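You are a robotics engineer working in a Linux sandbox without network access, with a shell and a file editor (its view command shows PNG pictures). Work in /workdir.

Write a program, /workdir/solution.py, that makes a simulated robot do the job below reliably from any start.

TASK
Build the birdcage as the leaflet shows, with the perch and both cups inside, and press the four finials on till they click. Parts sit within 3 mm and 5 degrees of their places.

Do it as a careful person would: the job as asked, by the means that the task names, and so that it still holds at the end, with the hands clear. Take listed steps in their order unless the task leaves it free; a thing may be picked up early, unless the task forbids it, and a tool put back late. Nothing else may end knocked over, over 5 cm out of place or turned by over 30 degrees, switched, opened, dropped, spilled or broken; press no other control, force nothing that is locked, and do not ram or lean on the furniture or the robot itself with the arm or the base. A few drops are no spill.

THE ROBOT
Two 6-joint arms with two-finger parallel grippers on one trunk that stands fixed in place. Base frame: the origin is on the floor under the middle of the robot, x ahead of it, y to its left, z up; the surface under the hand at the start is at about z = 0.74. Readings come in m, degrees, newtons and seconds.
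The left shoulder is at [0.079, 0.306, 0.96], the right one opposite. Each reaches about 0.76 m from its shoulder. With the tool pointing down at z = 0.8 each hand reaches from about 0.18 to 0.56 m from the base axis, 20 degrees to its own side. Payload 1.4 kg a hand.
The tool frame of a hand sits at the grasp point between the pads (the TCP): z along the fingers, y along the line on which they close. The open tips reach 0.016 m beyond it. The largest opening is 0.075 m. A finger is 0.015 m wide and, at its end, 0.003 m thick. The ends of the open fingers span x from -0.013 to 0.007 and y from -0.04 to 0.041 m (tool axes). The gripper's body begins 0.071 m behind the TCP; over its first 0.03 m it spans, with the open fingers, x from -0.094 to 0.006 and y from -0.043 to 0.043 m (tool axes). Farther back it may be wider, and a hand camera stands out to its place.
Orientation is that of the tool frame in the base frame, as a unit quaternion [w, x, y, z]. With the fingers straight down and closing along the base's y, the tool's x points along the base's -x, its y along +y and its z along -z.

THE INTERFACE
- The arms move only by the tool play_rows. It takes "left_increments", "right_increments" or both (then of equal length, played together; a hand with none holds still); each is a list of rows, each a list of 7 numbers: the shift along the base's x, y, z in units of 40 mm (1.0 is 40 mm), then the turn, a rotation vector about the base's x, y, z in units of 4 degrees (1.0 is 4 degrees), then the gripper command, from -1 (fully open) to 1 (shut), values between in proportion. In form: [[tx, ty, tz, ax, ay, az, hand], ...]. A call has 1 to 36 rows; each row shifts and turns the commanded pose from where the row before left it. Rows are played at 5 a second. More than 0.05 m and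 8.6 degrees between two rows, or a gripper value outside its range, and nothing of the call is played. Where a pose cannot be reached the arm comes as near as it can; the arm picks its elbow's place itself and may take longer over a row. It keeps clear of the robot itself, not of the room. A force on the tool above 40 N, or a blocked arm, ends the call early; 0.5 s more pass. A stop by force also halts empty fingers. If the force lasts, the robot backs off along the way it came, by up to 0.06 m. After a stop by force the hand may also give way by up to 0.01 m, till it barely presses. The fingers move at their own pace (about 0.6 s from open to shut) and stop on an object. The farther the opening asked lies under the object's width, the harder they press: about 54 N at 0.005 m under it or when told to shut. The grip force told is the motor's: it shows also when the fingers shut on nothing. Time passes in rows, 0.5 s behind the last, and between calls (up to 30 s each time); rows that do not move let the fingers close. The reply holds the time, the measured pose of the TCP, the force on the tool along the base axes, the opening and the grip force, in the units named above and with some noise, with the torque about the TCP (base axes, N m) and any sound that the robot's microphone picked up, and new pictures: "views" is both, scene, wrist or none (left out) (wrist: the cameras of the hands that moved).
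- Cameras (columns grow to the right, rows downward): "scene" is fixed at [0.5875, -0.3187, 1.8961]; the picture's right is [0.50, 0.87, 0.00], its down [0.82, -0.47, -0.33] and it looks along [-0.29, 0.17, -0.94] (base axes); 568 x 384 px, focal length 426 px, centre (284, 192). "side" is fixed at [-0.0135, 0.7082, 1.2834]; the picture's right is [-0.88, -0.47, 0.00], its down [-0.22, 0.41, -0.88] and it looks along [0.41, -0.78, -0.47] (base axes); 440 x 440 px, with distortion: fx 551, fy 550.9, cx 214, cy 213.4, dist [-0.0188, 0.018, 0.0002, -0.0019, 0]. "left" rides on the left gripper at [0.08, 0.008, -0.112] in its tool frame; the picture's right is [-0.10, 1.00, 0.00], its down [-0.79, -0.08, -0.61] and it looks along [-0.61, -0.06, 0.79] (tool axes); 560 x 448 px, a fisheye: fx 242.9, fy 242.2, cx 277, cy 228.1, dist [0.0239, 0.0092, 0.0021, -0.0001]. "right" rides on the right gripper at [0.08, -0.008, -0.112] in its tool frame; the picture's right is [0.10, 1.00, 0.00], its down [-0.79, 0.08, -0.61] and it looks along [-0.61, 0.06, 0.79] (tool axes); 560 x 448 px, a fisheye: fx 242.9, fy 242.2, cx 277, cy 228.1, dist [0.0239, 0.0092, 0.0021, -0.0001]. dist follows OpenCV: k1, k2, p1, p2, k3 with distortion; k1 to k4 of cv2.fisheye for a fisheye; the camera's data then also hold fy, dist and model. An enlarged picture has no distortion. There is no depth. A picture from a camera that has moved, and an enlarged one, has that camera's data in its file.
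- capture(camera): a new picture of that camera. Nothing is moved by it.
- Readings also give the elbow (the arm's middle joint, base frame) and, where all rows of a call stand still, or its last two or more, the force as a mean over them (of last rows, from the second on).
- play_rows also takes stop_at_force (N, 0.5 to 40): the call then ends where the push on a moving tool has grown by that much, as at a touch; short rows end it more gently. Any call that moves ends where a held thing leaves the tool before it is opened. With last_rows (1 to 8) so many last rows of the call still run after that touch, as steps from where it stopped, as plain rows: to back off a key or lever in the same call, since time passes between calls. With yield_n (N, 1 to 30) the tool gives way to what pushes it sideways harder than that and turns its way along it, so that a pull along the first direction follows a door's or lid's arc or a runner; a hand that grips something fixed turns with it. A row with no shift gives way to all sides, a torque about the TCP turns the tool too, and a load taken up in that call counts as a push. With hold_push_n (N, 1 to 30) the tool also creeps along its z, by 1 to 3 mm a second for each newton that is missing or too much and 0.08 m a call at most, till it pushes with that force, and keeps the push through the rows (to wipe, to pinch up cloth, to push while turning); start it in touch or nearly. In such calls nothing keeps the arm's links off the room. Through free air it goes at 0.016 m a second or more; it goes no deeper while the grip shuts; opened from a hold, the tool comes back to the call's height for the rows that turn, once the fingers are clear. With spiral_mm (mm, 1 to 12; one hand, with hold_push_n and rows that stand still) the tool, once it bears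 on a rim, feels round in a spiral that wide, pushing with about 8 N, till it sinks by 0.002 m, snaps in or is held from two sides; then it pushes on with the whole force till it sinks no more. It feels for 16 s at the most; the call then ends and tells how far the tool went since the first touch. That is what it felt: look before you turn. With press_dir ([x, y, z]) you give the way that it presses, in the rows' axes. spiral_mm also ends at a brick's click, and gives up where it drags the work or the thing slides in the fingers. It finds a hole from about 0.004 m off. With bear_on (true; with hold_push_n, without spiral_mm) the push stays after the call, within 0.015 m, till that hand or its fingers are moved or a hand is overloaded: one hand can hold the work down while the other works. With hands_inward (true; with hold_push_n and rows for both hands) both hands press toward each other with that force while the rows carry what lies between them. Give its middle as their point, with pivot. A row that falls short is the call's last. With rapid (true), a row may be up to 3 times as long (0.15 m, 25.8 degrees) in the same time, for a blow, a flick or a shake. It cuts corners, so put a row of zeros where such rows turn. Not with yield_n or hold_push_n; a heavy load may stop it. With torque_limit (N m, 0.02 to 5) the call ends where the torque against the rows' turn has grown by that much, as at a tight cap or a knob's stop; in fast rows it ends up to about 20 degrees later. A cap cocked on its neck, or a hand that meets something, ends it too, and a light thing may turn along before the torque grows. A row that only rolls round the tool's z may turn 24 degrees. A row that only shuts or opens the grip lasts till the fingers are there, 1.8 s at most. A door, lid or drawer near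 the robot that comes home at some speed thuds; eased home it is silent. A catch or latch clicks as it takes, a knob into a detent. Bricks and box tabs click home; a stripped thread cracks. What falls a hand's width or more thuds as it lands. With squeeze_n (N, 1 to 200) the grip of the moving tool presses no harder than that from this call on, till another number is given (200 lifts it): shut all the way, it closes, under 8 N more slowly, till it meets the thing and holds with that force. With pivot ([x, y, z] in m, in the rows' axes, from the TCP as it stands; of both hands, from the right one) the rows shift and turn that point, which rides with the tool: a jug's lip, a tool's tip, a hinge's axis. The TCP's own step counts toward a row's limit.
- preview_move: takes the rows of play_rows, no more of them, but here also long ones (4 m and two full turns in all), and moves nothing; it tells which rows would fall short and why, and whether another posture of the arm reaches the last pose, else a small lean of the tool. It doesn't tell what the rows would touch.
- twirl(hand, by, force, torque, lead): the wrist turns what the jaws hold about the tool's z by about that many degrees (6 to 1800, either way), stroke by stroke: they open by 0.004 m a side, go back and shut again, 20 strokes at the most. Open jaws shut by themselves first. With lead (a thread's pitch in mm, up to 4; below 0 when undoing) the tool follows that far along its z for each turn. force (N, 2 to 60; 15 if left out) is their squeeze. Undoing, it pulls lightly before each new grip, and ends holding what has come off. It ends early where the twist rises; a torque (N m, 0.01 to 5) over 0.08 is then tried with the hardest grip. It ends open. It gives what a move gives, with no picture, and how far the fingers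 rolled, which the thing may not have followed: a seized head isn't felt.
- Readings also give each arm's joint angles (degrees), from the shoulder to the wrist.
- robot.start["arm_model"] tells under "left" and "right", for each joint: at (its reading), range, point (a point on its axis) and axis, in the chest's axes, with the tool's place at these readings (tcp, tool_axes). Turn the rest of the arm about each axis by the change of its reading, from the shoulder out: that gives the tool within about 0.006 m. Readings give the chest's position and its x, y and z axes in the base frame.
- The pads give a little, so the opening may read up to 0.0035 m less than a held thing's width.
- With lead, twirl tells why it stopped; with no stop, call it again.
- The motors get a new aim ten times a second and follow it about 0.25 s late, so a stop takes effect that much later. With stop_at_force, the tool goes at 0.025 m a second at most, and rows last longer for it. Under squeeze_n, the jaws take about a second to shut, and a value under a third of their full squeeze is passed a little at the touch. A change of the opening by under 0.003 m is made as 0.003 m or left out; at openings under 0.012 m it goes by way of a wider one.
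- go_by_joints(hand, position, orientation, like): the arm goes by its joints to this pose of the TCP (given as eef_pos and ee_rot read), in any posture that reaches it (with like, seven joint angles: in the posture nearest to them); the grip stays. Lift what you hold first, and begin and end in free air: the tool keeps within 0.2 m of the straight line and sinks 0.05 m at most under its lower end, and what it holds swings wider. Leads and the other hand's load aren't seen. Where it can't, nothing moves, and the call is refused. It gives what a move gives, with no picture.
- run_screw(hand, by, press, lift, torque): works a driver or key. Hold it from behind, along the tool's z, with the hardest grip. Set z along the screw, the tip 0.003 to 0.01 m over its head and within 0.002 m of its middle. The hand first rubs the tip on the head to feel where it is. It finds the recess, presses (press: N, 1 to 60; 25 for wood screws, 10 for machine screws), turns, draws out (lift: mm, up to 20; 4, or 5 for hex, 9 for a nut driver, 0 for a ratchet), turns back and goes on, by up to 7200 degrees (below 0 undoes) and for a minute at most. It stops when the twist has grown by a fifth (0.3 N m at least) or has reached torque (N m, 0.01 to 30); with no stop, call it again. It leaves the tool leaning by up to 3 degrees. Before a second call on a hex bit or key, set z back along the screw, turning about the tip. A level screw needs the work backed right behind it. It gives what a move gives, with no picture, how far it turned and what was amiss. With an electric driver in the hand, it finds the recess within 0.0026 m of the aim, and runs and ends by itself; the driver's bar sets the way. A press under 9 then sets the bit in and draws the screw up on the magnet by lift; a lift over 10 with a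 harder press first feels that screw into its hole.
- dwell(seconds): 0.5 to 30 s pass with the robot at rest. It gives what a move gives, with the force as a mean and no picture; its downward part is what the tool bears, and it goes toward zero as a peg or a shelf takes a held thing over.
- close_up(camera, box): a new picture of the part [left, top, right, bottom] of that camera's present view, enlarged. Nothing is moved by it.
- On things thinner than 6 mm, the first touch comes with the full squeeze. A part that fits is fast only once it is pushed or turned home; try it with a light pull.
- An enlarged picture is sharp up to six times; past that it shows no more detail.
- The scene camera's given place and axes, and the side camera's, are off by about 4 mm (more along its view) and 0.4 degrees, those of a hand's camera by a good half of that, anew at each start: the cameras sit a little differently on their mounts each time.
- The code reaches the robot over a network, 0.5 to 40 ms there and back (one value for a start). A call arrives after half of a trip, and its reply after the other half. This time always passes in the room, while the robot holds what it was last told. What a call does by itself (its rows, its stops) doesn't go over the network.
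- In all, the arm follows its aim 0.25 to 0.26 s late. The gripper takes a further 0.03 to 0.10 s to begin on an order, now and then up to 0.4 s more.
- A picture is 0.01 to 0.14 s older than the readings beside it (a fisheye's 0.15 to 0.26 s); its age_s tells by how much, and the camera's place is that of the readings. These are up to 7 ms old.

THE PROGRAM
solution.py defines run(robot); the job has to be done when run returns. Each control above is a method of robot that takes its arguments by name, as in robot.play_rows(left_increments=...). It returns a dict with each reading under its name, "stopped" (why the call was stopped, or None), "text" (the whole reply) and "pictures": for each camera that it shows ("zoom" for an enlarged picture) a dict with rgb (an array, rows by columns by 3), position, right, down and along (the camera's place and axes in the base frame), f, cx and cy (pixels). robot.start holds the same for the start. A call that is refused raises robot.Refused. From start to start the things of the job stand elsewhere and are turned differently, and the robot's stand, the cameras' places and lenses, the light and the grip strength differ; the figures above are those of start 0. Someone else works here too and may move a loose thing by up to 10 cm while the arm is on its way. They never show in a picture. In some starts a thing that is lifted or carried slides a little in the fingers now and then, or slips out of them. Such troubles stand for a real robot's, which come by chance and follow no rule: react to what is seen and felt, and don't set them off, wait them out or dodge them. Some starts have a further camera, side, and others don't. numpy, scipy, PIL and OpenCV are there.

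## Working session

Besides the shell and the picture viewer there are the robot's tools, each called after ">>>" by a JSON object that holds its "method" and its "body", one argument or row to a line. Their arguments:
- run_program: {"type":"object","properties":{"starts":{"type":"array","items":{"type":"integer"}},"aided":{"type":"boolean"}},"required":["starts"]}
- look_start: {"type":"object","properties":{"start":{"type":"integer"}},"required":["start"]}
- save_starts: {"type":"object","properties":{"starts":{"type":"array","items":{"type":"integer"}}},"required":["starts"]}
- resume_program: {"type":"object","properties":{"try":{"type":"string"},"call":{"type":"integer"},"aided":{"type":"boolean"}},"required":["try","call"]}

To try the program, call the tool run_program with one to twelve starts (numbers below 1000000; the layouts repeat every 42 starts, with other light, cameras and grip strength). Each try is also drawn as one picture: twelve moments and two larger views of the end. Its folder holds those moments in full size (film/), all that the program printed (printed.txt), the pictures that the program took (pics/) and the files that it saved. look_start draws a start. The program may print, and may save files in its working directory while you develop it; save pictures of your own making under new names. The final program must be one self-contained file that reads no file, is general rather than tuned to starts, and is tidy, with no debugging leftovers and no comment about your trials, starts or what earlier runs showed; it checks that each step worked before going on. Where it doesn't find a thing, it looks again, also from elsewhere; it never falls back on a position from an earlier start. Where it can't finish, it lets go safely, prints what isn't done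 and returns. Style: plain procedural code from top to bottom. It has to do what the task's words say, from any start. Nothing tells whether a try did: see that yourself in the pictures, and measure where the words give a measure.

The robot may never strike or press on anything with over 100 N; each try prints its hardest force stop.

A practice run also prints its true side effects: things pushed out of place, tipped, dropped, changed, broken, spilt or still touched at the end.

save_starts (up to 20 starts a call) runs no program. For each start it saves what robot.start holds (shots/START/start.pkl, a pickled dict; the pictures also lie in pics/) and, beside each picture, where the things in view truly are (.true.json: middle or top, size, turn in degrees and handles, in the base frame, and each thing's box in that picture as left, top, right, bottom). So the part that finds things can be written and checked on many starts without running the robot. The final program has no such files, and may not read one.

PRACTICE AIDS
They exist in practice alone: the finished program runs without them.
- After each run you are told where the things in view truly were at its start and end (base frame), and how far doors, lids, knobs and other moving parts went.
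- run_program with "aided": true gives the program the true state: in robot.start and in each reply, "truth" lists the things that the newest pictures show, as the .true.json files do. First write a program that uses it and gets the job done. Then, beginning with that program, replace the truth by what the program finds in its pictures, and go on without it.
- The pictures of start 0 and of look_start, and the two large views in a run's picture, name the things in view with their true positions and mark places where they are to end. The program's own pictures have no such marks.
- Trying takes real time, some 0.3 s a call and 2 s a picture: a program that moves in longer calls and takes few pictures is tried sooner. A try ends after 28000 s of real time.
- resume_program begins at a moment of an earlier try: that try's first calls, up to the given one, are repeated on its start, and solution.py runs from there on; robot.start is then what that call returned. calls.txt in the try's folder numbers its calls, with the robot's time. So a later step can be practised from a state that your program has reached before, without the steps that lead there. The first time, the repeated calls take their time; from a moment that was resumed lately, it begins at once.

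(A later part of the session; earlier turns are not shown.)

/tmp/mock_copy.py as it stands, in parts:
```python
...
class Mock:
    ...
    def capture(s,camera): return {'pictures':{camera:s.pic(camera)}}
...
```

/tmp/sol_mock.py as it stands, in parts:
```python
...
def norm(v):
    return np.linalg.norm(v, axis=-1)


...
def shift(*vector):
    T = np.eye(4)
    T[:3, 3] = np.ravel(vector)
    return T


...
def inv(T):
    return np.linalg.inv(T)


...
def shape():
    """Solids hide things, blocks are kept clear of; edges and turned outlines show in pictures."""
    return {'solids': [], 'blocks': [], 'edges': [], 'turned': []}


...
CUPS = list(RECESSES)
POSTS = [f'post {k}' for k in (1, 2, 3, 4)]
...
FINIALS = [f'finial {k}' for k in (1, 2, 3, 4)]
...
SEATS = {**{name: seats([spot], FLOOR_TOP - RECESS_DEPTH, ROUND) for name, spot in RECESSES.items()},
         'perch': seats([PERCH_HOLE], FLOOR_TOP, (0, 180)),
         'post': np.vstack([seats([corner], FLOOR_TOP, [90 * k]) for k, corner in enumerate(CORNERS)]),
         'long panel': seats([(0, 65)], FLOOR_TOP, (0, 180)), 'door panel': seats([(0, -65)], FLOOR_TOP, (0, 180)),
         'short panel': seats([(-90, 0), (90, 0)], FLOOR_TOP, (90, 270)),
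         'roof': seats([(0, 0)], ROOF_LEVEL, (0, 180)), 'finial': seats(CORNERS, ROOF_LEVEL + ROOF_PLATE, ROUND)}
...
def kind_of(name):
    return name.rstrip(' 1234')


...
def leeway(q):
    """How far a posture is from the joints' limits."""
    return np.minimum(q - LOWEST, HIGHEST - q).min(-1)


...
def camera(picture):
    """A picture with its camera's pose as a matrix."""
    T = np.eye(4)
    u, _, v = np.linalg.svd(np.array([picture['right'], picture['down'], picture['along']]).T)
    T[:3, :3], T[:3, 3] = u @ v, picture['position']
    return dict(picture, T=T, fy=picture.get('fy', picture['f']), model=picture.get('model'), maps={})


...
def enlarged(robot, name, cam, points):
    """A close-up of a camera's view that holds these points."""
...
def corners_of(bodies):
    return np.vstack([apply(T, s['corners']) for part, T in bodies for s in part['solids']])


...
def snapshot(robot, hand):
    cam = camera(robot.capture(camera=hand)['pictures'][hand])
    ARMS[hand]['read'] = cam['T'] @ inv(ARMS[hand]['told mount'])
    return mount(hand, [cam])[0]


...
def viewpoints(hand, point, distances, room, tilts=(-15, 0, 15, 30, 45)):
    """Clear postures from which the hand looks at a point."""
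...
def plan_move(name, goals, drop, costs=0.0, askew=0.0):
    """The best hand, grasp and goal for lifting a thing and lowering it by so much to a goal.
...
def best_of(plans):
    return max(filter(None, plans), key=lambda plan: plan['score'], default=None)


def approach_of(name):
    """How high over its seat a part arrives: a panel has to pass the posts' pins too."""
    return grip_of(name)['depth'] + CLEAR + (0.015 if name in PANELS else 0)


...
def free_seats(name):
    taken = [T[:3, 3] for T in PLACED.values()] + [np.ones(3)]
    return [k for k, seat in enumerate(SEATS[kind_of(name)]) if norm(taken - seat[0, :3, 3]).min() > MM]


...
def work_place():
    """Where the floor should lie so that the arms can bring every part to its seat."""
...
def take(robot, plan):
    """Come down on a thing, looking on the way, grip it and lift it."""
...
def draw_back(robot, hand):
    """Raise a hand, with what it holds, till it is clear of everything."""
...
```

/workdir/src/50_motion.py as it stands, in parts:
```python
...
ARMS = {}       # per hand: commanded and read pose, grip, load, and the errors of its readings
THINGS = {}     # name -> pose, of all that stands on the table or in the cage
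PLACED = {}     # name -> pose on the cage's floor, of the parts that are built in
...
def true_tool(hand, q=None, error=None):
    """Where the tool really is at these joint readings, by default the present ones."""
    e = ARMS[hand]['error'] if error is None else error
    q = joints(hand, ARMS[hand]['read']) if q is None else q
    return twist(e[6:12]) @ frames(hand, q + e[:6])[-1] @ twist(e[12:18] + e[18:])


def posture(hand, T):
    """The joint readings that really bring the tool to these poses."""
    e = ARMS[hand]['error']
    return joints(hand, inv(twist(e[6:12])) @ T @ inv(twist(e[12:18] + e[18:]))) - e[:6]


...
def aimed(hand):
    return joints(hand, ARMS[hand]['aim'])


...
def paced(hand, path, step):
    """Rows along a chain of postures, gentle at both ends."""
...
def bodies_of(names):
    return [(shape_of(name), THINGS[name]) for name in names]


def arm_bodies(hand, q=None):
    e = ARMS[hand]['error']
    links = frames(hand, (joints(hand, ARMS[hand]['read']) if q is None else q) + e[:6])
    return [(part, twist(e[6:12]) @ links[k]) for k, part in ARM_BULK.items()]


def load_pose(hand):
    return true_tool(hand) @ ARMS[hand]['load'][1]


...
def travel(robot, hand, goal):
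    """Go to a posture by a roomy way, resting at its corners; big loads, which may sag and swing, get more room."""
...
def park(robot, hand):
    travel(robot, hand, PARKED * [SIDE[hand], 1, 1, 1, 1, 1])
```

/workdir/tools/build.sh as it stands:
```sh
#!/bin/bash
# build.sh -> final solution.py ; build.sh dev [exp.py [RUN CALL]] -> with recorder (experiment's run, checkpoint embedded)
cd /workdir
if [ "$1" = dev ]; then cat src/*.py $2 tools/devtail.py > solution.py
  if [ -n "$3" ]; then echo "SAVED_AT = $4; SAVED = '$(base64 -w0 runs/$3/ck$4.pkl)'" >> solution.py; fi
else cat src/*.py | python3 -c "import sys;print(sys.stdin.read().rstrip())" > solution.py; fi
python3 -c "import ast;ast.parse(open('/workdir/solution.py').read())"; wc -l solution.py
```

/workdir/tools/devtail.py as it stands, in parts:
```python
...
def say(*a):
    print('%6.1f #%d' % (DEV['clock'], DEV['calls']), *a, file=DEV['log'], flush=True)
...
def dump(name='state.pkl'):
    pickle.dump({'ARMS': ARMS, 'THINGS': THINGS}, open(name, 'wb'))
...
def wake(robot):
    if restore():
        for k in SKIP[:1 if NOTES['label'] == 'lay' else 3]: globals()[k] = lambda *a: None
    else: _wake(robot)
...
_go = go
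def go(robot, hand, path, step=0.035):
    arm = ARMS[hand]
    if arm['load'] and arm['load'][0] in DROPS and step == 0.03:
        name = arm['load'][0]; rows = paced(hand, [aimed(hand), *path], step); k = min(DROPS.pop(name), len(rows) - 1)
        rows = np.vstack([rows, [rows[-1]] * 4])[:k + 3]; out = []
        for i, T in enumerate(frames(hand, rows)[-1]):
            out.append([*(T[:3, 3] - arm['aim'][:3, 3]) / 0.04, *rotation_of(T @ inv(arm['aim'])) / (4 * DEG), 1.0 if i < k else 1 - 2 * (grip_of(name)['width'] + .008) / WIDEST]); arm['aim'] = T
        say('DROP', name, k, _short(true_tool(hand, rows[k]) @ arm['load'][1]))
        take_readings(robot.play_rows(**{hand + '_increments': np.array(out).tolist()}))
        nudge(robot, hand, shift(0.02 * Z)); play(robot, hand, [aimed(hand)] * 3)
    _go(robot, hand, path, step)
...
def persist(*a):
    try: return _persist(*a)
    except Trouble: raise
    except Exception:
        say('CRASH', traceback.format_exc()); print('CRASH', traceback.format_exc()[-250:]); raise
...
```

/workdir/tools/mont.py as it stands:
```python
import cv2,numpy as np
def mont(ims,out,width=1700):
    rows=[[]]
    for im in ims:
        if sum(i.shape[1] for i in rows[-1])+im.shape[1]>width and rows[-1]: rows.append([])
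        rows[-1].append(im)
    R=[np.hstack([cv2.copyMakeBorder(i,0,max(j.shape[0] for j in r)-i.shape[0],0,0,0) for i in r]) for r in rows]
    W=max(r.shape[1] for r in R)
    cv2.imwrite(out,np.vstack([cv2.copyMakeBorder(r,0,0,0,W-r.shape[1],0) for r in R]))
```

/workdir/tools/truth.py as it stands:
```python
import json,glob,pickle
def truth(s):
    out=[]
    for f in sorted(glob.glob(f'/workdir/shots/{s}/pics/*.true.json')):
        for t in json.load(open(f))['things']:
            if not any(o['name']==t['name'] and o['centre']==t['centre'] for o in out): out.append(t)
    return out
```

```bash
cd /workdir; for r in $(grep -l slipped runs/0{17,19,22,23,24,25,26,27,28,29,30}_*/dev.txt); do echo $r; grep -E "held|slipped" $r | grep -B1 slipped | cut -c1-100; done; cat exp/drops.py; cat tools/mock.py | head -120
```

```text
runs/017_start11/dev.txt
 248.0 #160 !! play_rows stopped in row 4 (right hand): the held thing left the tool; the commanded 
 248.0 #160 TROUBLE the floor slipped out of the fingers
--
1410.7 #1126 !! play_rows stopped in row 7 (right hand): the held thing left the tool; the commanded
1410.7 #1126 TROUBLE the roof slipped out of the fingers
runs/019_start20/dev.txt
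 249.9 #163 !! play_rows stopped in row 10 (left hand): the held thing left the tool; the commanded 
 249.9 #163 TROUBLE the floor slipped out of the fingers
runs/019_start36/dev.txt
 939.5 #659 !! play_rows stopped in row 7 (right hand): the held thing left the tool; the commanded 
 939.5 #659 TROUBLE the finial 1 slipped out of the fingers
runs/026_start116/dev.txt
 244.1 #159 !! play_rows stopped in row 6 (left hand): the held thing left the tool; the commanded p
 244.1 #159 TROUBLE the floor slipped out of the fingers
runs/030_start131/dev.txt
 627.8 #465 !! play_rows stopped in row 8 (left hand): the held thing left the tool; the commanded p
 627.8 #465 TROUBLE the post 2 slipped out of the fingers
DROPS = {}
def run(robot):
    wake(robot); persist(robot, learn_arms); floor = work_place()
    rng = np.random.default_rng(int(robot.start['left_eef_pos'][0] * 1e4))
    for name in ['post 1', 'door panel', 'post 4', 'long panel', 'perch', 'post 2', 'short panel 2']:
        try:
            plan = best_of(plan_move(name, floor @ s, approach_of(name)) for s in SEATS[kind_of(name)])
            take(robot, plan); DROPS[name] = int(rng.integers(2, 9)); hand = plan['hand']
            travel(robot, hand, posture(hand, shift((approach_of(name) + 0.01) * Z) @ plan['goal'] @ inv(ARMS[hand]['load'][1])))
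        except Trouble:
            pass
        try:
            for hand in ARMS: draw_back(robot, hand); park(robot, hand)
        except Trouble: pass
        cam = from_above(robot); cv2.imwrite(f'drop_{DEV["calls"]:04d}.png', enlarged(robot, 'scene', cam, np.array([[.2, -.1, .74], [.6, .45, .74], [.2, .45, .74], [.6, -.1, .74]]))['rgb'][..., ::-1])
"""Kinematic stand-in for the robot: runs solution.py's logic with perfect vision. usage: mock.py [-v] starts..."""
import sys,os,pickle,time,json
sys.path.insert(0,'/workdir/tools')
from truth import truth
verbose='-v' in sys.argv
os.makedirs('/tmp/mock%d'%os.getpid(),exist_ok=True); os.chdir('/tmp/mock%d'%os.getpid())
exec(compile(open('/tmp/sol_mock.py' if os.environ.get('OMP_NUM_THREADS') else '/workdir/solution.py').read(),'solution.py','exec'))
WID={'floor':.063,'roof':.026,'perch':.013,'post':.02,'finial':.018,'seed cup':.036,'water cup':.036}
class Mock:
    class Refused(Exception): pass
    def __init__(s,n):
        s.start=pickle.load(open(f'/workdir/shots/{n}/start.pkl','rb')); s.T={h:reading(s.start,h) for h in SIDE}; s.o={h:.075 for h in SIDE}; s.clock=0; s.pics=0; s.held={h:None for h in SIDE}
        s.m={h:inv(s.T[h])@camera(s.start['pictures'][h])['T'] for h in SIDE}
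    def rep(s):
        r={'stopped':None,'text':'','clock':s.clock,'pictures':{}}
        for h,T in s.T.items(): r.update({h+'_eef_pos':T[:3,3],h+'_ee_rot':np.roll(Rotation.from_matrix(T[:3,:3]).as_quat(),1),h+'_opening':s.o[h],h+'_force':[0,0,0],h+'_torque':[0,0,0],h+'_gripper_force':0})
        return r
    def play_rows(s,**k):
        for h in SIDE:
            R=k.get(h+'_increments')
            if R is None: continue
            assert 0<len(R)<=36; s.clock+=.2*len(R)+.5
            for r in np.array(R):
                assert norm(r[:3])*.04<=.05 and norm(r[3:6])*4<=8.6 and abs(r[6])<=1,r
                s.T[h]=shift(r[:3]*.04)@about(s.T[h][:3,3],r[3:6]*4*DEG)@s.T[h]
                assert leeway(joints(h,s.T[h]))>-1e-3,('limit',h,joints(h,s.T[h])/DEG)
                o=(1-r[6])/2*.075
                if s.held[h] and o>s.held[h]: s.held[h]=None
                if o<.001 and not s.held[h]:
                    c=[(gap(np.r_[apply(s.T[h],[0,0,.006]),0][None,None],bodies_of([n]))[0],n) for n in THINGS if n not in('rack','leaflet')]
                    d,n=min(c)
                    if d<.004: s.held[h]=WID.get(kind_of(n),.008)
                s.o[h]=s.held[h] or o
        r=s.rep()
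        if any(ARMS[h]['load'] and 'finial' in ARMS[h]['load'][0] for h in SIDE) and s.T[h][2,3]>.89: r['text']='snap'
        return r
    def pic(s,c):
        s.pics+=1; p=dict(s.start['pictures'][c])
        if c in SIDE: T=s.T[c]@s.m[c]; p.update(position=T[:3,3],right=T[:3,0],down=T[:3,1],along=T[:3,2])
        return p
    def capture(s,camera): return {'pictures':{camera:s.pic(camera)}}
    def close_up(s,camera,box): return {'pictures':{'zoom':s.pic(camera)}}
    def dwell(s,seconds): s.clock+=seconds; return s.rep()
def fit(cams,bodies,twists,others=(),wide=True):
    return {'move':np.eye(4),'share':.9,'count':100,'twist':np.zeros(6),'unsure':twists*.2}
def lay(n):
    t=truth(n); W={}; g=lambda nm:[place(*x['centre'][:2],TABLE,x['yaw']*DEG) for x in t if x['name']==nm]
    W['floor']=g('cage floor')[0]; W['roof']=g('cage roof')[0]; W['rack']=g('door panel')[0]; W['leaflet']=W['rack']@place(.19,-.14,0)
    for c in('seed cup','water cup'):
        if g(c): W[c]=g(c)[0]
    F=[T@lying('finial') for T in g('finial')]
    for nm,T in zip(FINIALS,F): W[nm]=T
    r=np.random.default_rng(n)
    for nm in FINIALS+['seed cup','water cup']:
        while nm not in W:
            T=place(r.uniform(.22,.6),r.uniform(-.4,.1),TABLE,r.uniform(0,7))
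            if gap(np.r_[T[:3,3]+.01*Z,0][None,None],[(shape_of(k),v) for k,v in W.items()])[0]>.04: W[nm]=T@lying('finial') if 'fin' in nm else T
    return W
def spot(robot,source,cam,names):
    for nm in names:
        if nm not in THINGS and nm in WORLD: enter(nm,WORLD[nm])
def examine(robot,source,cam,guess,variants,favour=0): return .9,0,guess
def see_rest(robot,hand,name,T):
    g=place(*apply(T,grip_of(name)['point'])[:2],TABLE,yaw_of(T))
    return g if T[2,2]>.7 else T
LAST=[0]
_log('pull_floor',lambda r,p:WORLD.__setitem__('floor',shift(p['way']*.85)@THINGS['floor']))
_log('let_go',lambda r,h,T:LAST.__setitem__(0,T))
def checkpoint(label=''): pass
_pd=press_down
def press_down(robot,hand,depth,force):   # fake contact
    fr=sys._getframe(1); L=fr.f_locals
    if fr.f_code.co_name=='touch_rim': depth=height_over(hand,L['pose'],L['point'])
    if fr.f_code.co_name=='set_down': depth=load_pose(hand)[2,3]-L['goal'][2,3]
    if fr.f_code.co_name=='slide_home': depth=height_over(hand,L['seat'])
    _pd(robot,hand,depth,force)
LOW=[]
_log('take',lambda r,p:LOW.append('%s:%.1f'%(p['name'],p['score'])) if p['score']<(2.6 if 'fin' not in p['name'] else 1) else 0)
NT=[0]
_log('take',lambda r,p:NT.__setitem__(0,NT[0]+1))
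_log('work_place',None,lambda T:LOW.append(_short(T)))
_say=say
def say(*a):
    if verbose: print(*a)
for n in [int(a) for a in sys.argv[1:] if a[0]!='-']:
    WORLD=lay(n); m=Mock(n); DEV['calls']=0; print('start',n,end=': '); LOW.clear(); run(m); print('takes',NT[0],*LOW); sys.stdout.flush()
```

```bash
cd /workdir; python3 - <<'E'
import cv2,glob,numpy as np
rows=[]
for s in (0,7,12,26):
    fs=sorted(glob.glob('runs/020_start%d/drop_*.png'%s))
    rows.append(np.hstack([cv2.imread(fs[k]) for k in (1,3,6)]))
cv2.imwrite('my/t.png',np.vstack(rows)); print(np.vstack(rows).shape)
E
grep -h DROP runs/020_*/dev.txt | cut -c1-90
```

```text
(1536, 1704, 3)
  98.2 #35 DROP post 1 5 [387. 240. 919.]/-92
 119.2 #48 DROP door panel 2 [399.  25. 832.]/-0
 136.6 #61 DROP post 4 5 [453. 313. 929.]/-90
 156.0 #75 DROP long panel 3 [388.  56. 844.]/0
 174.0 #87 DROP perch 3 [310. 276. 884.]/87
  97.8 #36 DROP post 1 4 [475. 361. 907.]/-92
 115.1 #48 DROP door panel 2 [480. 120. 811.]/0
 133.1 #61 DROP post 4 4 [561. 493. 900.]/-88
 150.4 #73 DROP long panel 6 [405. 128. 882.]/0
 167.5 #85 DROP perch 3 [404. 350. 848.]/81
 184.3 #98 DROP post 2 8 [335. 390. 949.]/-89
 202.3 #111 DROP short panel 2 4 [499. 289. 891.]/-4
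  91.1 #35 DROP post 1 6 [389. 335. 913.]/-107
 109.2 #47 DROP door panel 7 [371.   7. 895.]/1
 129.8 #62 DROP post 4 6 [450. 470. 911.]/-90
 148.8 #76 DROP long panel 8 [326.  88. 937.]/0
 166.6 #88 DROP perch 2 [307. 388. 854.]/90
 182.3 #100 DROP post 2 2 [392. 425. 856.]/-91
 105.2 #38 DROP post 1 6 [376. 267. 914.]/-110
 124.0 #50 DROP door panel 5 [381.  32. 889.]/0
 141.3 #62 DROP post 4 6 [457. 375. 939.]/-90
 160.4 #77 DROP long panel 6 [353.  66. 903.]/0
 178.4 #89 DROP perch 8 [347. 261. 913.]/63
 196.3 #102 DROP post 2 8 [373. 269. 921.]/-122
 214.0 #115 DROP short panel 2 7 [387. 188. 911.]/-22
```

View /workdir/my/t.png

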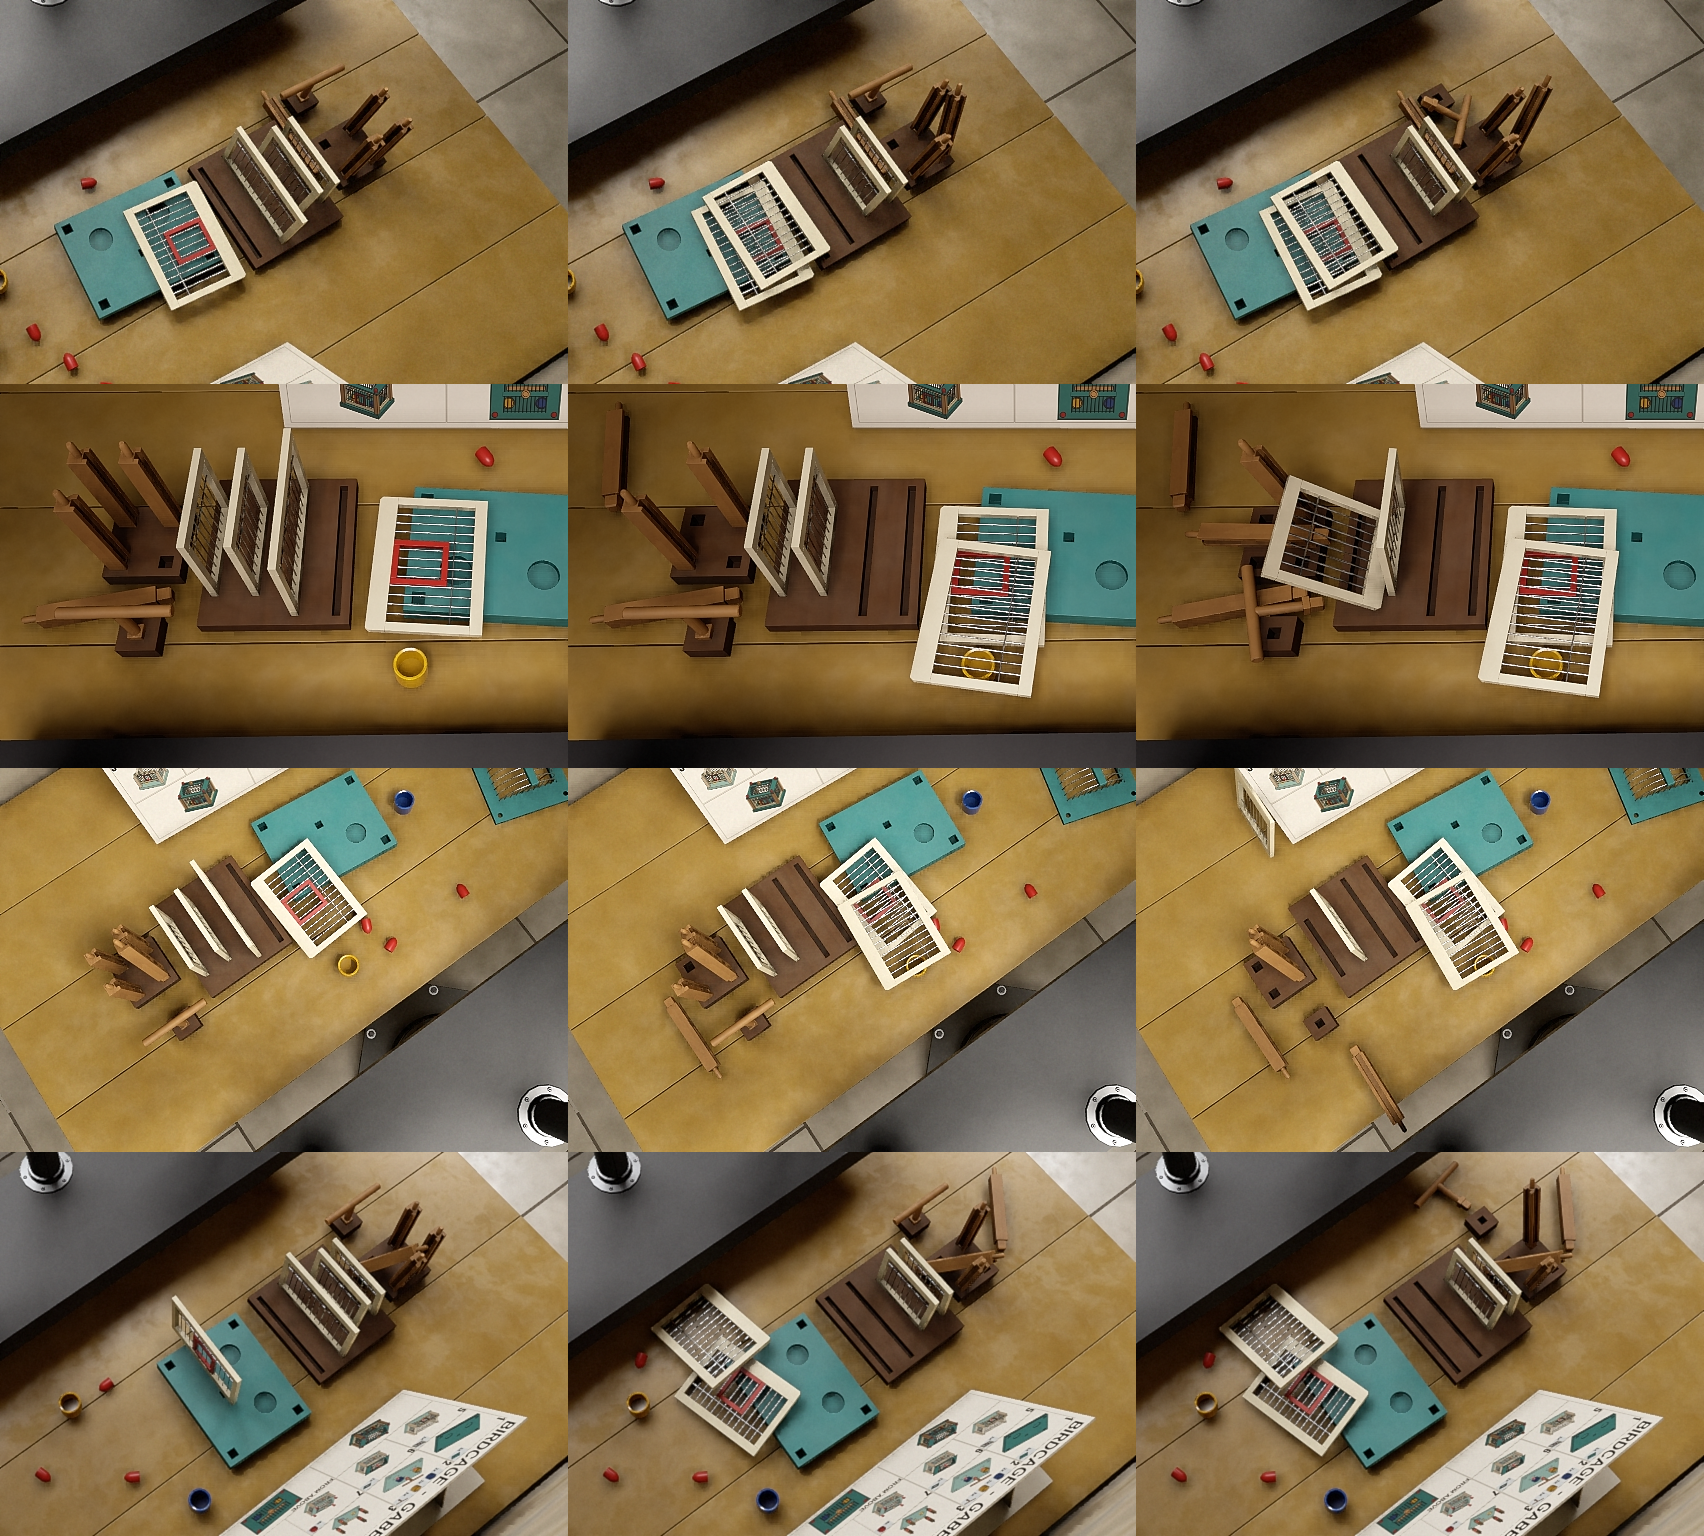

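```bash
cd /workdir
python3 - <<'E'
s=open('tools/devtail.py').read()
a=s.index("    if arm['load'] and arm['load'][0] in DROPS and step == 0.03:"); b=s.index("        rows = np.vstack([rows, [rows[-1]] * 4])")
s=s[:a]+"""    if arm['load'] and arm['load'][0] in DROPS and step == 0.03:
        name = arm['load'][0]; rows = paced(hand, [aimed(hand), *path], step)
        if DROPS[name] >= len(rows) and norm(load_pose(hand)[:2, 3] - arm['plan']['goal'][:2, 3]) > .03 and norm((true_tool(hand, rows[-1]) @ arm['load'][1] - arm['plan']['goal'])[:2, 3]) > .01:
            DROPS[name] -= len(rows); return _go(robot, hand, path, step)
        k = min(DROPS.pop(name), len(rows) - 1)
"""+s[b:]
open('tools/devtail.py','w').write(s)
E
cat > exp/falls.py <<'E'
DROPS = {}
def run(robot):
    wake(robot); persist(robot, learn_arms); goal = work_place()
    rng = np.random.default_rng(int(robot.start['left_eef_pos'][0] * 1e4))
    panels = int(robot.start['left_eef_pos'][0] * 1e4) % 2
    say('KIND', panels)
    persist(robot, lay_floor, goal, dict.fromkeys(FINIALS, 9) | dict.fromkeys(CUPS, 0))
    data = []
    def drop(name):
        seats = SEATS[kind_of(name)][free_seats(name)]
        plan = best_of(plan_move(name, THINGS['floor'] @ s, approach_of(name)) for s in seats[rng.permutation(len(seats))[:2]])
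        if not plan: return
        try:
            take(robot, plan); DROPS[name] = int(rng.integers(2, 20)); hand = plan['hand']
            travel(robot, hand, posture(hand, shift((approach_of(name) + 0.01) * Z) @ plan['goal'] @ inv(ARMS[hand]['load'][1])))
        except Trouble: pass
        at = true_tool(plan['hand'])[:3, 3]
        try:
            for hand in ARMS: draw_back(robot, hand); park(robot, hand)
        except Trouble: pass
        r = robot.capture(camera='scene'); cam = dict(camera(r['pictures']['scene']), screens=arm_bodies('left') + arm_bodies('right'))
        word = {'post': 'post', 'long panel': 'long plain'}.get(kind_of(name), kind_of(name))
        known = [corners_of(bodies_of([n])).mean(0) for n in THINGS if kind_of(n) == kind_of(name)] + [d['centre'] for d in data if kind_of(d['name']) == kind_of(name)] + [np.ones(3) * 9]
        T = [t for t in r['truth'] if word in t['name'] and norm(np.array(known) - t['centre']).min() > .025]
        say('TRUTH', T)
        if not T: return
        c = np.array(T[0]['centre']); zoom = enlarged(robot, 'scene', cam, c + .11 * np.vstack([np.eye(3)[:2], -np.eye(3)[:2]]))
        views = []
        for hand in ARMS:
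            try:
                o = viewpoints(hand, c, (.1, .14), .04)
                if len(o):
                    travel(robot, hand, o[np.argmax(np.minimum(leeway(o), .4) + rng.normal(size=len(o)) * .1)]); views.append(snapshot(robot, hand)); park(robot, hand)
            except Trouble: pass
        data.append({'name': name, 'centre': c, 'truth': T[0], 'above': cam, 'zoom': zoom, 'views': views, 'THINGS': dict(THINGS), 'PLACED': dict(PLACED), 'ARMS': pickle.loads(pickle.dumps(ARMS))})
        pickle.dump(data, open('falls.pkl', 'wb'))
    if panels:
        drop('perch'); persist(robot, add_one, POSTS)
        for name in ['short panel 2', 'long panel', 'short panel 1', 'door panel']: drop(name)
    else:
        for name in ['post 1', 'post 4', 'perch', 'post 2', 'post 3']: drop(name)
E
python3 - <<'E'
import pickle
for n in range(46): print(n, int(pickle.load(open(f'/workdir/shots/{n}/start.pkl','rb'))['left_eef_pos'][0]*1e4)%2, end='; ')
E
tools/build.sh dev exp/falls.py
```

```text
0 1; 1 1; 2 0; 3 0; 4 0; 5 0; 6 1; 7 1; 8 0; 9 0; 10 1; 11 0; 12 1; 13 1; 14 1; 15 0; 16 1; 17 1; 18 0; 19 1; 20 0; 21 1; 22 1; 23 0; 24 1; 25 1; 26 0; 27 0; 28 1; 29 1; 30 1; 31 0; 32 0; 33 0; 34 0; 35 1; 36 1; 37 1; 38 0; 39 0; 40 0; 41 1; 42 1; 43 1; 44 1; 45 0; 2297 solution.py
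```

>>> {"method": "run_program", "body": {
  "starts": [2,8,1,13],
  "aided": true
}}

```text
start 2: the program ran to its end; ended at 102 s after 89 calls; force stops 0; side effects: none; picture: runs/031_start2/film.png
truly, at the start (base frame, m): cage floor middle [0.533, 0.015, 0.752], turned -158.0 degrees; grooved post middle [0.487, 0.421, 0.829], turned -90.0 degrees; grooved post middle [0.543, 0.421, 0.829], turned -90.0 degrees; grooved post middle [0.487, 0.369, 0.829], turned -90.0 degrees; grooved post middle [0.543, 0.369, 0.829], turned -90.0 degrees; perch middle [0.4, 0.385, 0.787], turned -90.0 degrees; seed cup middle [0.567, -0.174, 0.756], turned -155.0 degrees; water cup middle [0.295, -0.091, 0.756], turned -116.0 degrees; short panel middle [0.505, 0.309, 0.81], turned 0.0 degrees; short panel middle [0.505, 0.263, 0.81], turned 0.0 degrees; long plain panel middle [0.505, 0.217, 0.81], turned 0.0 degrees; door panel middle [0.505, 0.171, 0.81], turned 0.0 degrees; cage roof middle [0.376, -0.412, 0.78], turned 72.0 degrees; finial middle [0.37, -0.117, 0.749], turned -55.0 degrees; finial middle [0.444, -0.261, 0.749], turned -94.0 degrees; finial middle [0.505, -0.24, 0.749], turned -146.0 degrees
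truly, at the end (base frame, m): cage floor middle [0.533, 0.015, 0.752], turned -158.0 degrees; grooved post middle [0.487, 0.421, 0.829], turned -90.0 degrees; grooved post middle [0.543, 0.421, 0.829], turned -90.0 degrees; grooved post middle [0.487, 0.369, 0.829], turned -90.0 degrees; grooved post middle [0.543, 0.369, 0.829], turned -90.0 degrees; perch middle [0.4, 0.385, 0.787], turned -90.0 degrees; seed cup middle [0.567, -0.174, 0.756], turned -155.0 degrees; water cup middle [0.295, -0.091, 0.756], turned -116.0 degrees; short panel middle [0.505, 0.309, 0.81], turned 0.0 degrees; short panel middle [0.505, 0.263, 0.81], turned 0.0 degrees; long plain panel middle [0.505, 0.217, 0.81], turned 0.0 degrees; door panel middle [0.505, 0.171, 0.81], turned 0.0 degrees; cage roof middle [0.376, -0.412, 0.78], turned 72.0 degrees; finial middle [0.37, -0.117, 0.749], turned -55.0 degrees; finial middle [0.444, -0.261, 0.749], turned -94.0 degrees; finial middle [0.505, -0.24, 0.749], turned -146.0 degrees
<run_path>.Trouble: the floor cannot be brought to its place clock 86.4 calls 89 cpu 54

start 8: the program ran to its end; ended at 380 s after 206 calls; force stops 0; side effects: none; picture: runs/031_start8/film.png
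truly, at the start (base frame, m): cage floor middle [0.425, -0.1, 0.752], turned -90.0 degrees; grooved post middle [0.437, 0.321, 0.829], turned -90.0 degrees; grooved post middle [0.493, 0.321, 0.829], turned -90.0 degrees; grooved post middle [0.437, 0.269, 0.829], turned -90.0 degrees; grooved post middle [0.493, 0.269, 0.829], turned -90.0 degrees; perch middle [0.35, 0.285, 0.787], turned -90.0 degrees; seed cup middle [0.261, -0.129, 0.756], turned 75.0 degrees; water cup middle [0.549, -0.074, 0.756], turned 112.0 degrees; short panel middle [0.455, 0.209, 0.81], turned 0.0 degrees; short panel middle [0.455, 0.163, 0.81], turned 0.0 degrees; long plain panel middle [0.455, 0.117, 0.81], turned 0.0 degrees; door panel middle [0.455, 0.071, 0.81], turned 0.0 degrees; cage roof middle [0.336, -0.416, 0.78], turned -19.0 degrees; finial middle [0.347, -0.257, 0.749], turned 102.0 degrees; finial middle [0.558, -0.302, 0.749], turned 11.0 degrees; finial middle [0.264, -0.045, 0.749], turned 171.0 degrees
truly, at the end (base frame, m): cage floor middle [0.323, -0.05, 0.764], turned -1.0 degrees; grooved post middle [0.257, 0.281, 0.75], turned -120.0 degrees; grooved post middle [0.653, 0.418, 0.75], turned -61.0 degrees; grooved post middle [0.431, 0.225, 0.839], turned -90.0 degrees; grooved post middle [0.407, -0.015, 0.776], turned -84.0 degrees; perch middle [0.391, 0.154, 0.779], turned 12.0 degrees; seed cup middle [0.242, -0.196, 0.756], turned 76.0 degrees; water cup middle [0.549, -0.074, 0.756], turned 112.0 degrees; short panel middle [0.455, 0.201, 0.81], turned 0.0 degrees; short panel middle [0.456, 0.163, 0.81], turned 0.0 degrees; long plain panel middle [0.455, 0.109, 0.81], turned 0.0 degrees; door panel middle [0.455, 0.078, 0.81], turned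 0.0 degrees; cage roof middle [0.336, -0.416, 0.78], turned -19.0 degrees; finial middle [0.347, -0.257, 0.749], turned 102.0 degrees; finial middle [0.558, -0.302, 0.749], turned 11.0 degrees; finial middle [0.643, -0.27, 0.749], turned -125.0 degrees
clock 379.7 calls 206 cpu 75

start 1: the program ran to its end; ended at 699 s after 471 calls; force stops 1, the hardest at 58 N; side effects: none; picture: runs/031_start1/film.png
truly, at the start (base frame, m): cage floor middle [0.443, -0.057, 0.752], turned 53.0 degrees; grooved post middle [0.387, 0.371, 0.829], turned -90.0 degrees; grooved post middle [0.443, 0.371, 0.829], turned -90.0 degrees; grooved post middle [0.387, 0.319, 0.829], turned -90.0 degrees; grooved post middle [0.443, 0.319, 0.829], turned -90.0 degrees; perch middle [0.3, 0.335, 0.787], turned -90.0 degrees; seed cup middle [0.246, -0.209, 0.756], turned 92.0 degrees; water cup middle [0.458, -0.286, 0.756], turned -42.0 degrees; short panel middle [0.405, 0.259, 0.81], turned 0.0 degrees; short panel middle [0.405, 0.213, 0.81], turned 0.0 degrees; long plain panel middle [0.405, 0.167, 0.81], turned 0.0 degrees; door panel middle [0.405, 0.121, 0.81], turned 0.0 degrees; cage roof middle [0.478, -0.464, 0.78], turned -160.0 degrees; finial middle [0.37, -0.304, 0.749], turned 87.0 degrees; finial middle [0.367, -0.222, 0.749], turned 95.0 degrees; finial middle [0.228, -0.04, 0.749], turned 15.0 degrees
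truly, at the end (base frame, m): cage floor middle [0.33, 0.0, 0.761], turned 0.0 degrees; grooved post middle [0.427, 0.065, 0.832], turned -180.0 degrees; grooved post middle [0.426, -0.065, 0.832], turned 90.0 degrees; grooved post middle [0.247, -0.064, 0.847], turned 0.0 degrees; grooved post middle [0.244, 0.062, 0.848], turned -91.0 degrees; perch middle [0.226, 0.335, 0.747], turned -70.0 degrees; seed cup middle [0.246, -0.209, 0.756], turned 92.0 degrees; water cup middle [0.458, -0.286, 0.756], turned -42.0 degrees; short panel middle [0.599, 0.225, 0.744], turned 115.0 degrees; short panel middle [0.405, 0.205, 0.81], turned 0.0 degrees; long plain panel middle [0.406, 0.174, 0.81], turned 0.0 degrees; door panel middle [0.316, 0.089, 0.8], turned -47.0 degrees; cage roof middle [0.478, -0.464, 0.78], turned -160.0 degrees; finial middle [0.37, -0.304, 0.749], turned 87.0 degrees; finial middle [0.367, -0.222, 0.749], turned 95.0 degrees; finial middle [0.229, -0.048, 0.749], turned -76.0 degrees
clock 698.6 calls 471 cpu 113

start 13: the program ran to its end; ended at 706 s after 419 calls; force stops 2, the hardest at 44 N; side effects: none; picture: runs/031_start13/film.png
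truly, at the start (base frame, m): cage floor middle [0.386, -0.12, 0.752], turned -87.0 degrees; grooved post middle [0.387, 0.321, 0.829], turned -90.0 degrees; grooved post middle [0.443, 0.321, 0.829], turned -90.0 degrees; grooved post middle [0.387, 0.269, 0.829], turned -90.0 degrees; grooved post middle [0.443, 0.269, 0.829], turned -90.0 degrees; perch middle [0.3, 0.285, 0.787], turned -90.0 degrees; seed cup middle [0.53, -0.246, 0.756], turned 51.0 degrees; water cup middle [0.231, -0.21, 0.756], turned 94.0 degrees; short panel middle [0.405, 0.209, 0.81], turned 0.0 degrees; short panel middle [0.405, 0.163, 0.81], turned 0.0 degrees; long plain panel middle [0.405, 0.117, 0.81], turned 0.0 degrees; door panel middle [0.405, 0.071, 0.81], turned 0.0 degrees; cage roof middle [0.477, -0.538, 0.78], turned -61.0 degrees; finial middle [0.207, -0.092, 0.749], turned 96.0 degrees; finial middle [0.421, -0.276, 0.749], turned 28.0 degrees; finial middle [0.53, -0.097, 0.749], turned -121.0 degrees
truly, at the end (base frame, m): cage floor middle [0.31, -0.079, 0.752], turned 1.0 degrees; grooved post middle [0.219, -0.015, 0.831], turned -90.0 degrees; grooved post middle [0.401, -0.147, 0.832], turned 91.0 degrees; grooved post middle [0.399, -0.01, 0.831], turned -180.0 degrees; grooved post middle [0.222, -0.151, 0.832], turned 1.0 degrees; perch middle [0.267, 0.174, 0.753], turned -178.0 degrees; seed cup middle [0.53, -0.246, 0.756], turned 51.0 degrees; water cup middle [0.231, -0.21, 0.756], turned 94.0 degrees; short panel middle [0.328, 0.238, 0.773], turned -6.0 degrees; short panel middle [0.405, 0.155, 0.81], turned 0.0 degrees; long plain panel middle [0.267, -0.088, 0.8], turned -6.0 degrees; door panel middle [0.336, -0.072, 0.801], turned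 -6.0 degrees; cage roof middle [0.477, -0.538, 0.78], turned -61.0 degrees; finial middle [0.18, -0.096, 0.749], turned -173.0 degrees; finial middle [0.421, -0.276, 0.749], turned 28.0 degrees; finial middle [0.53, -0.097, 0.749], turned -121.0 degrees
clock 705.6 calls 419 cpu 138
```

```bash
cd /workdir; cat tools/dev.py; python3 - <<'E'
import pickle,cv2,numpy as np,glob
rows=[]
for f in sorted(glob.glob('runs/031_*/falls.pkl')):
    for d in pickle.load(open(f,'rb')):
        print(f[5:17],d['name'],d['truth']['centre'],d['truth']['yaw'],d['truth']['tilt'],len(d['views']))
        ims=[cv2.resize(d['zoom']['rgb'],(426,288))]+[cv2.resize(v['rgb'][:330,60:500],(384,288)) for v in d['views'][:1]]
        im=np.hstack(ims); im=cv2.copyMakeBorder(im,0,0,0,810-im.shape[1],0)[...,::-1].copy(); cv2.putText(im,f[9:17]+' '+d['name'],(4,16),0,.6,(0,255,255),2); rows.append(im)
if len(rows)%2: rows.append(rows[0]*0)
cv2.imwrite('my/t.png',np.vstack([np.hstack(rows[i:i+2]) for i in range(0,len(rows),2)]))
E
```

```text
import glob,sys,pickle,time,json,os
sys.path.insert(0,'/workdir/tools')
for f in sorted(glob.glob('/workdir/src/*.py')): exec(compile(open(f).read(),f,'exec'))
from mont import mont
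from truth import truth
np.set_printoptions(precision=4,suppress=True,linewidth=200)
def draw(cam,bodies,others=(),scale=1,im=None,col=(255,0,255),meas=False):
    if im is None: im=cv2.resize(cam['rgb'][...,::-1].copy(),None,fx=scale,fy=scale,interpolation=cv2.INTER_CUBIC)
    e=expected_edges(cam,list(bodies),list(others)+cam.get('screens',[]),np.eye(6))
    if not len(e['pixels']): return im
    o,c=measure(cam,e,2)
    for p,oo,cc in zip(e['pixels'],o,c):
        k=col if not meas else ((0,255,0) if abs(oo)<.9 and cc>.4 else (0,0,255))
        x,y=((p+.5)*scale-.5).round().astype(int); im[max(y,0):y+1+(scale>1),max(x,0):x+1+(scale>1)]=k
    return im
_IDX={}
def refit(run,n):
    """inputs of fit number n of a run: cams,bodies,twists,others,wide,result"""
    run='/workdir/runs/'+run
    if run not in _IDX:
        _IDX[run]=(pickle.load(open(run+'/fits.pkl','rb')),{int(cv2.imread(f)[::4,::4].sum()):f for f in glob.glob(run+'/pics/*.png')})
    F,I=_IDX[run]; c,*rest=F[n]
    return ([dict(x,rgb=cv2.imread(I[x['sum']])[...,::-1].copy(),maps={}) for x in c],*rest)
031_start1/f perch [0.226, 0.335, 0.747] -70.0 92 0
031_start1/f short panel 2 [0.599, 0.225, 0.744] 115.0 90 1
031_start1/f long panel [0.404, 0.174, 0.81] 0.0 8 2
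031_start1/f door panel [0.316, 0.089, 0.8] -47.0 58 2
031_start13/ perch [0.328, 0.208, 0.8] -113.0 1 2
031_start13/ short panel 2 [0.328, 0.238, 0.773] -6.0 84 2
031_start13/ long panel [0.266, -0.088, 0.801] -6.0 57 2
031_start13/ door panel [0.336, -0.072, 0.801] -6.0 57 2
031_start8/f post 1 [0.437, 0.321, 0.829] -90.0 0 2
031_start8/f post 4 [0.653, 0.418, 0.75] -61.0 90 1
031_start8/f perch [0.391, 0.154, 0.779] 12.0 72 2
031_start8/f post 2 [0.257, 0.281, 0.75] -120.0 90 2
031_start8/f post 3 [0.431, 0.225, 0.839] -90.0 27 2
```

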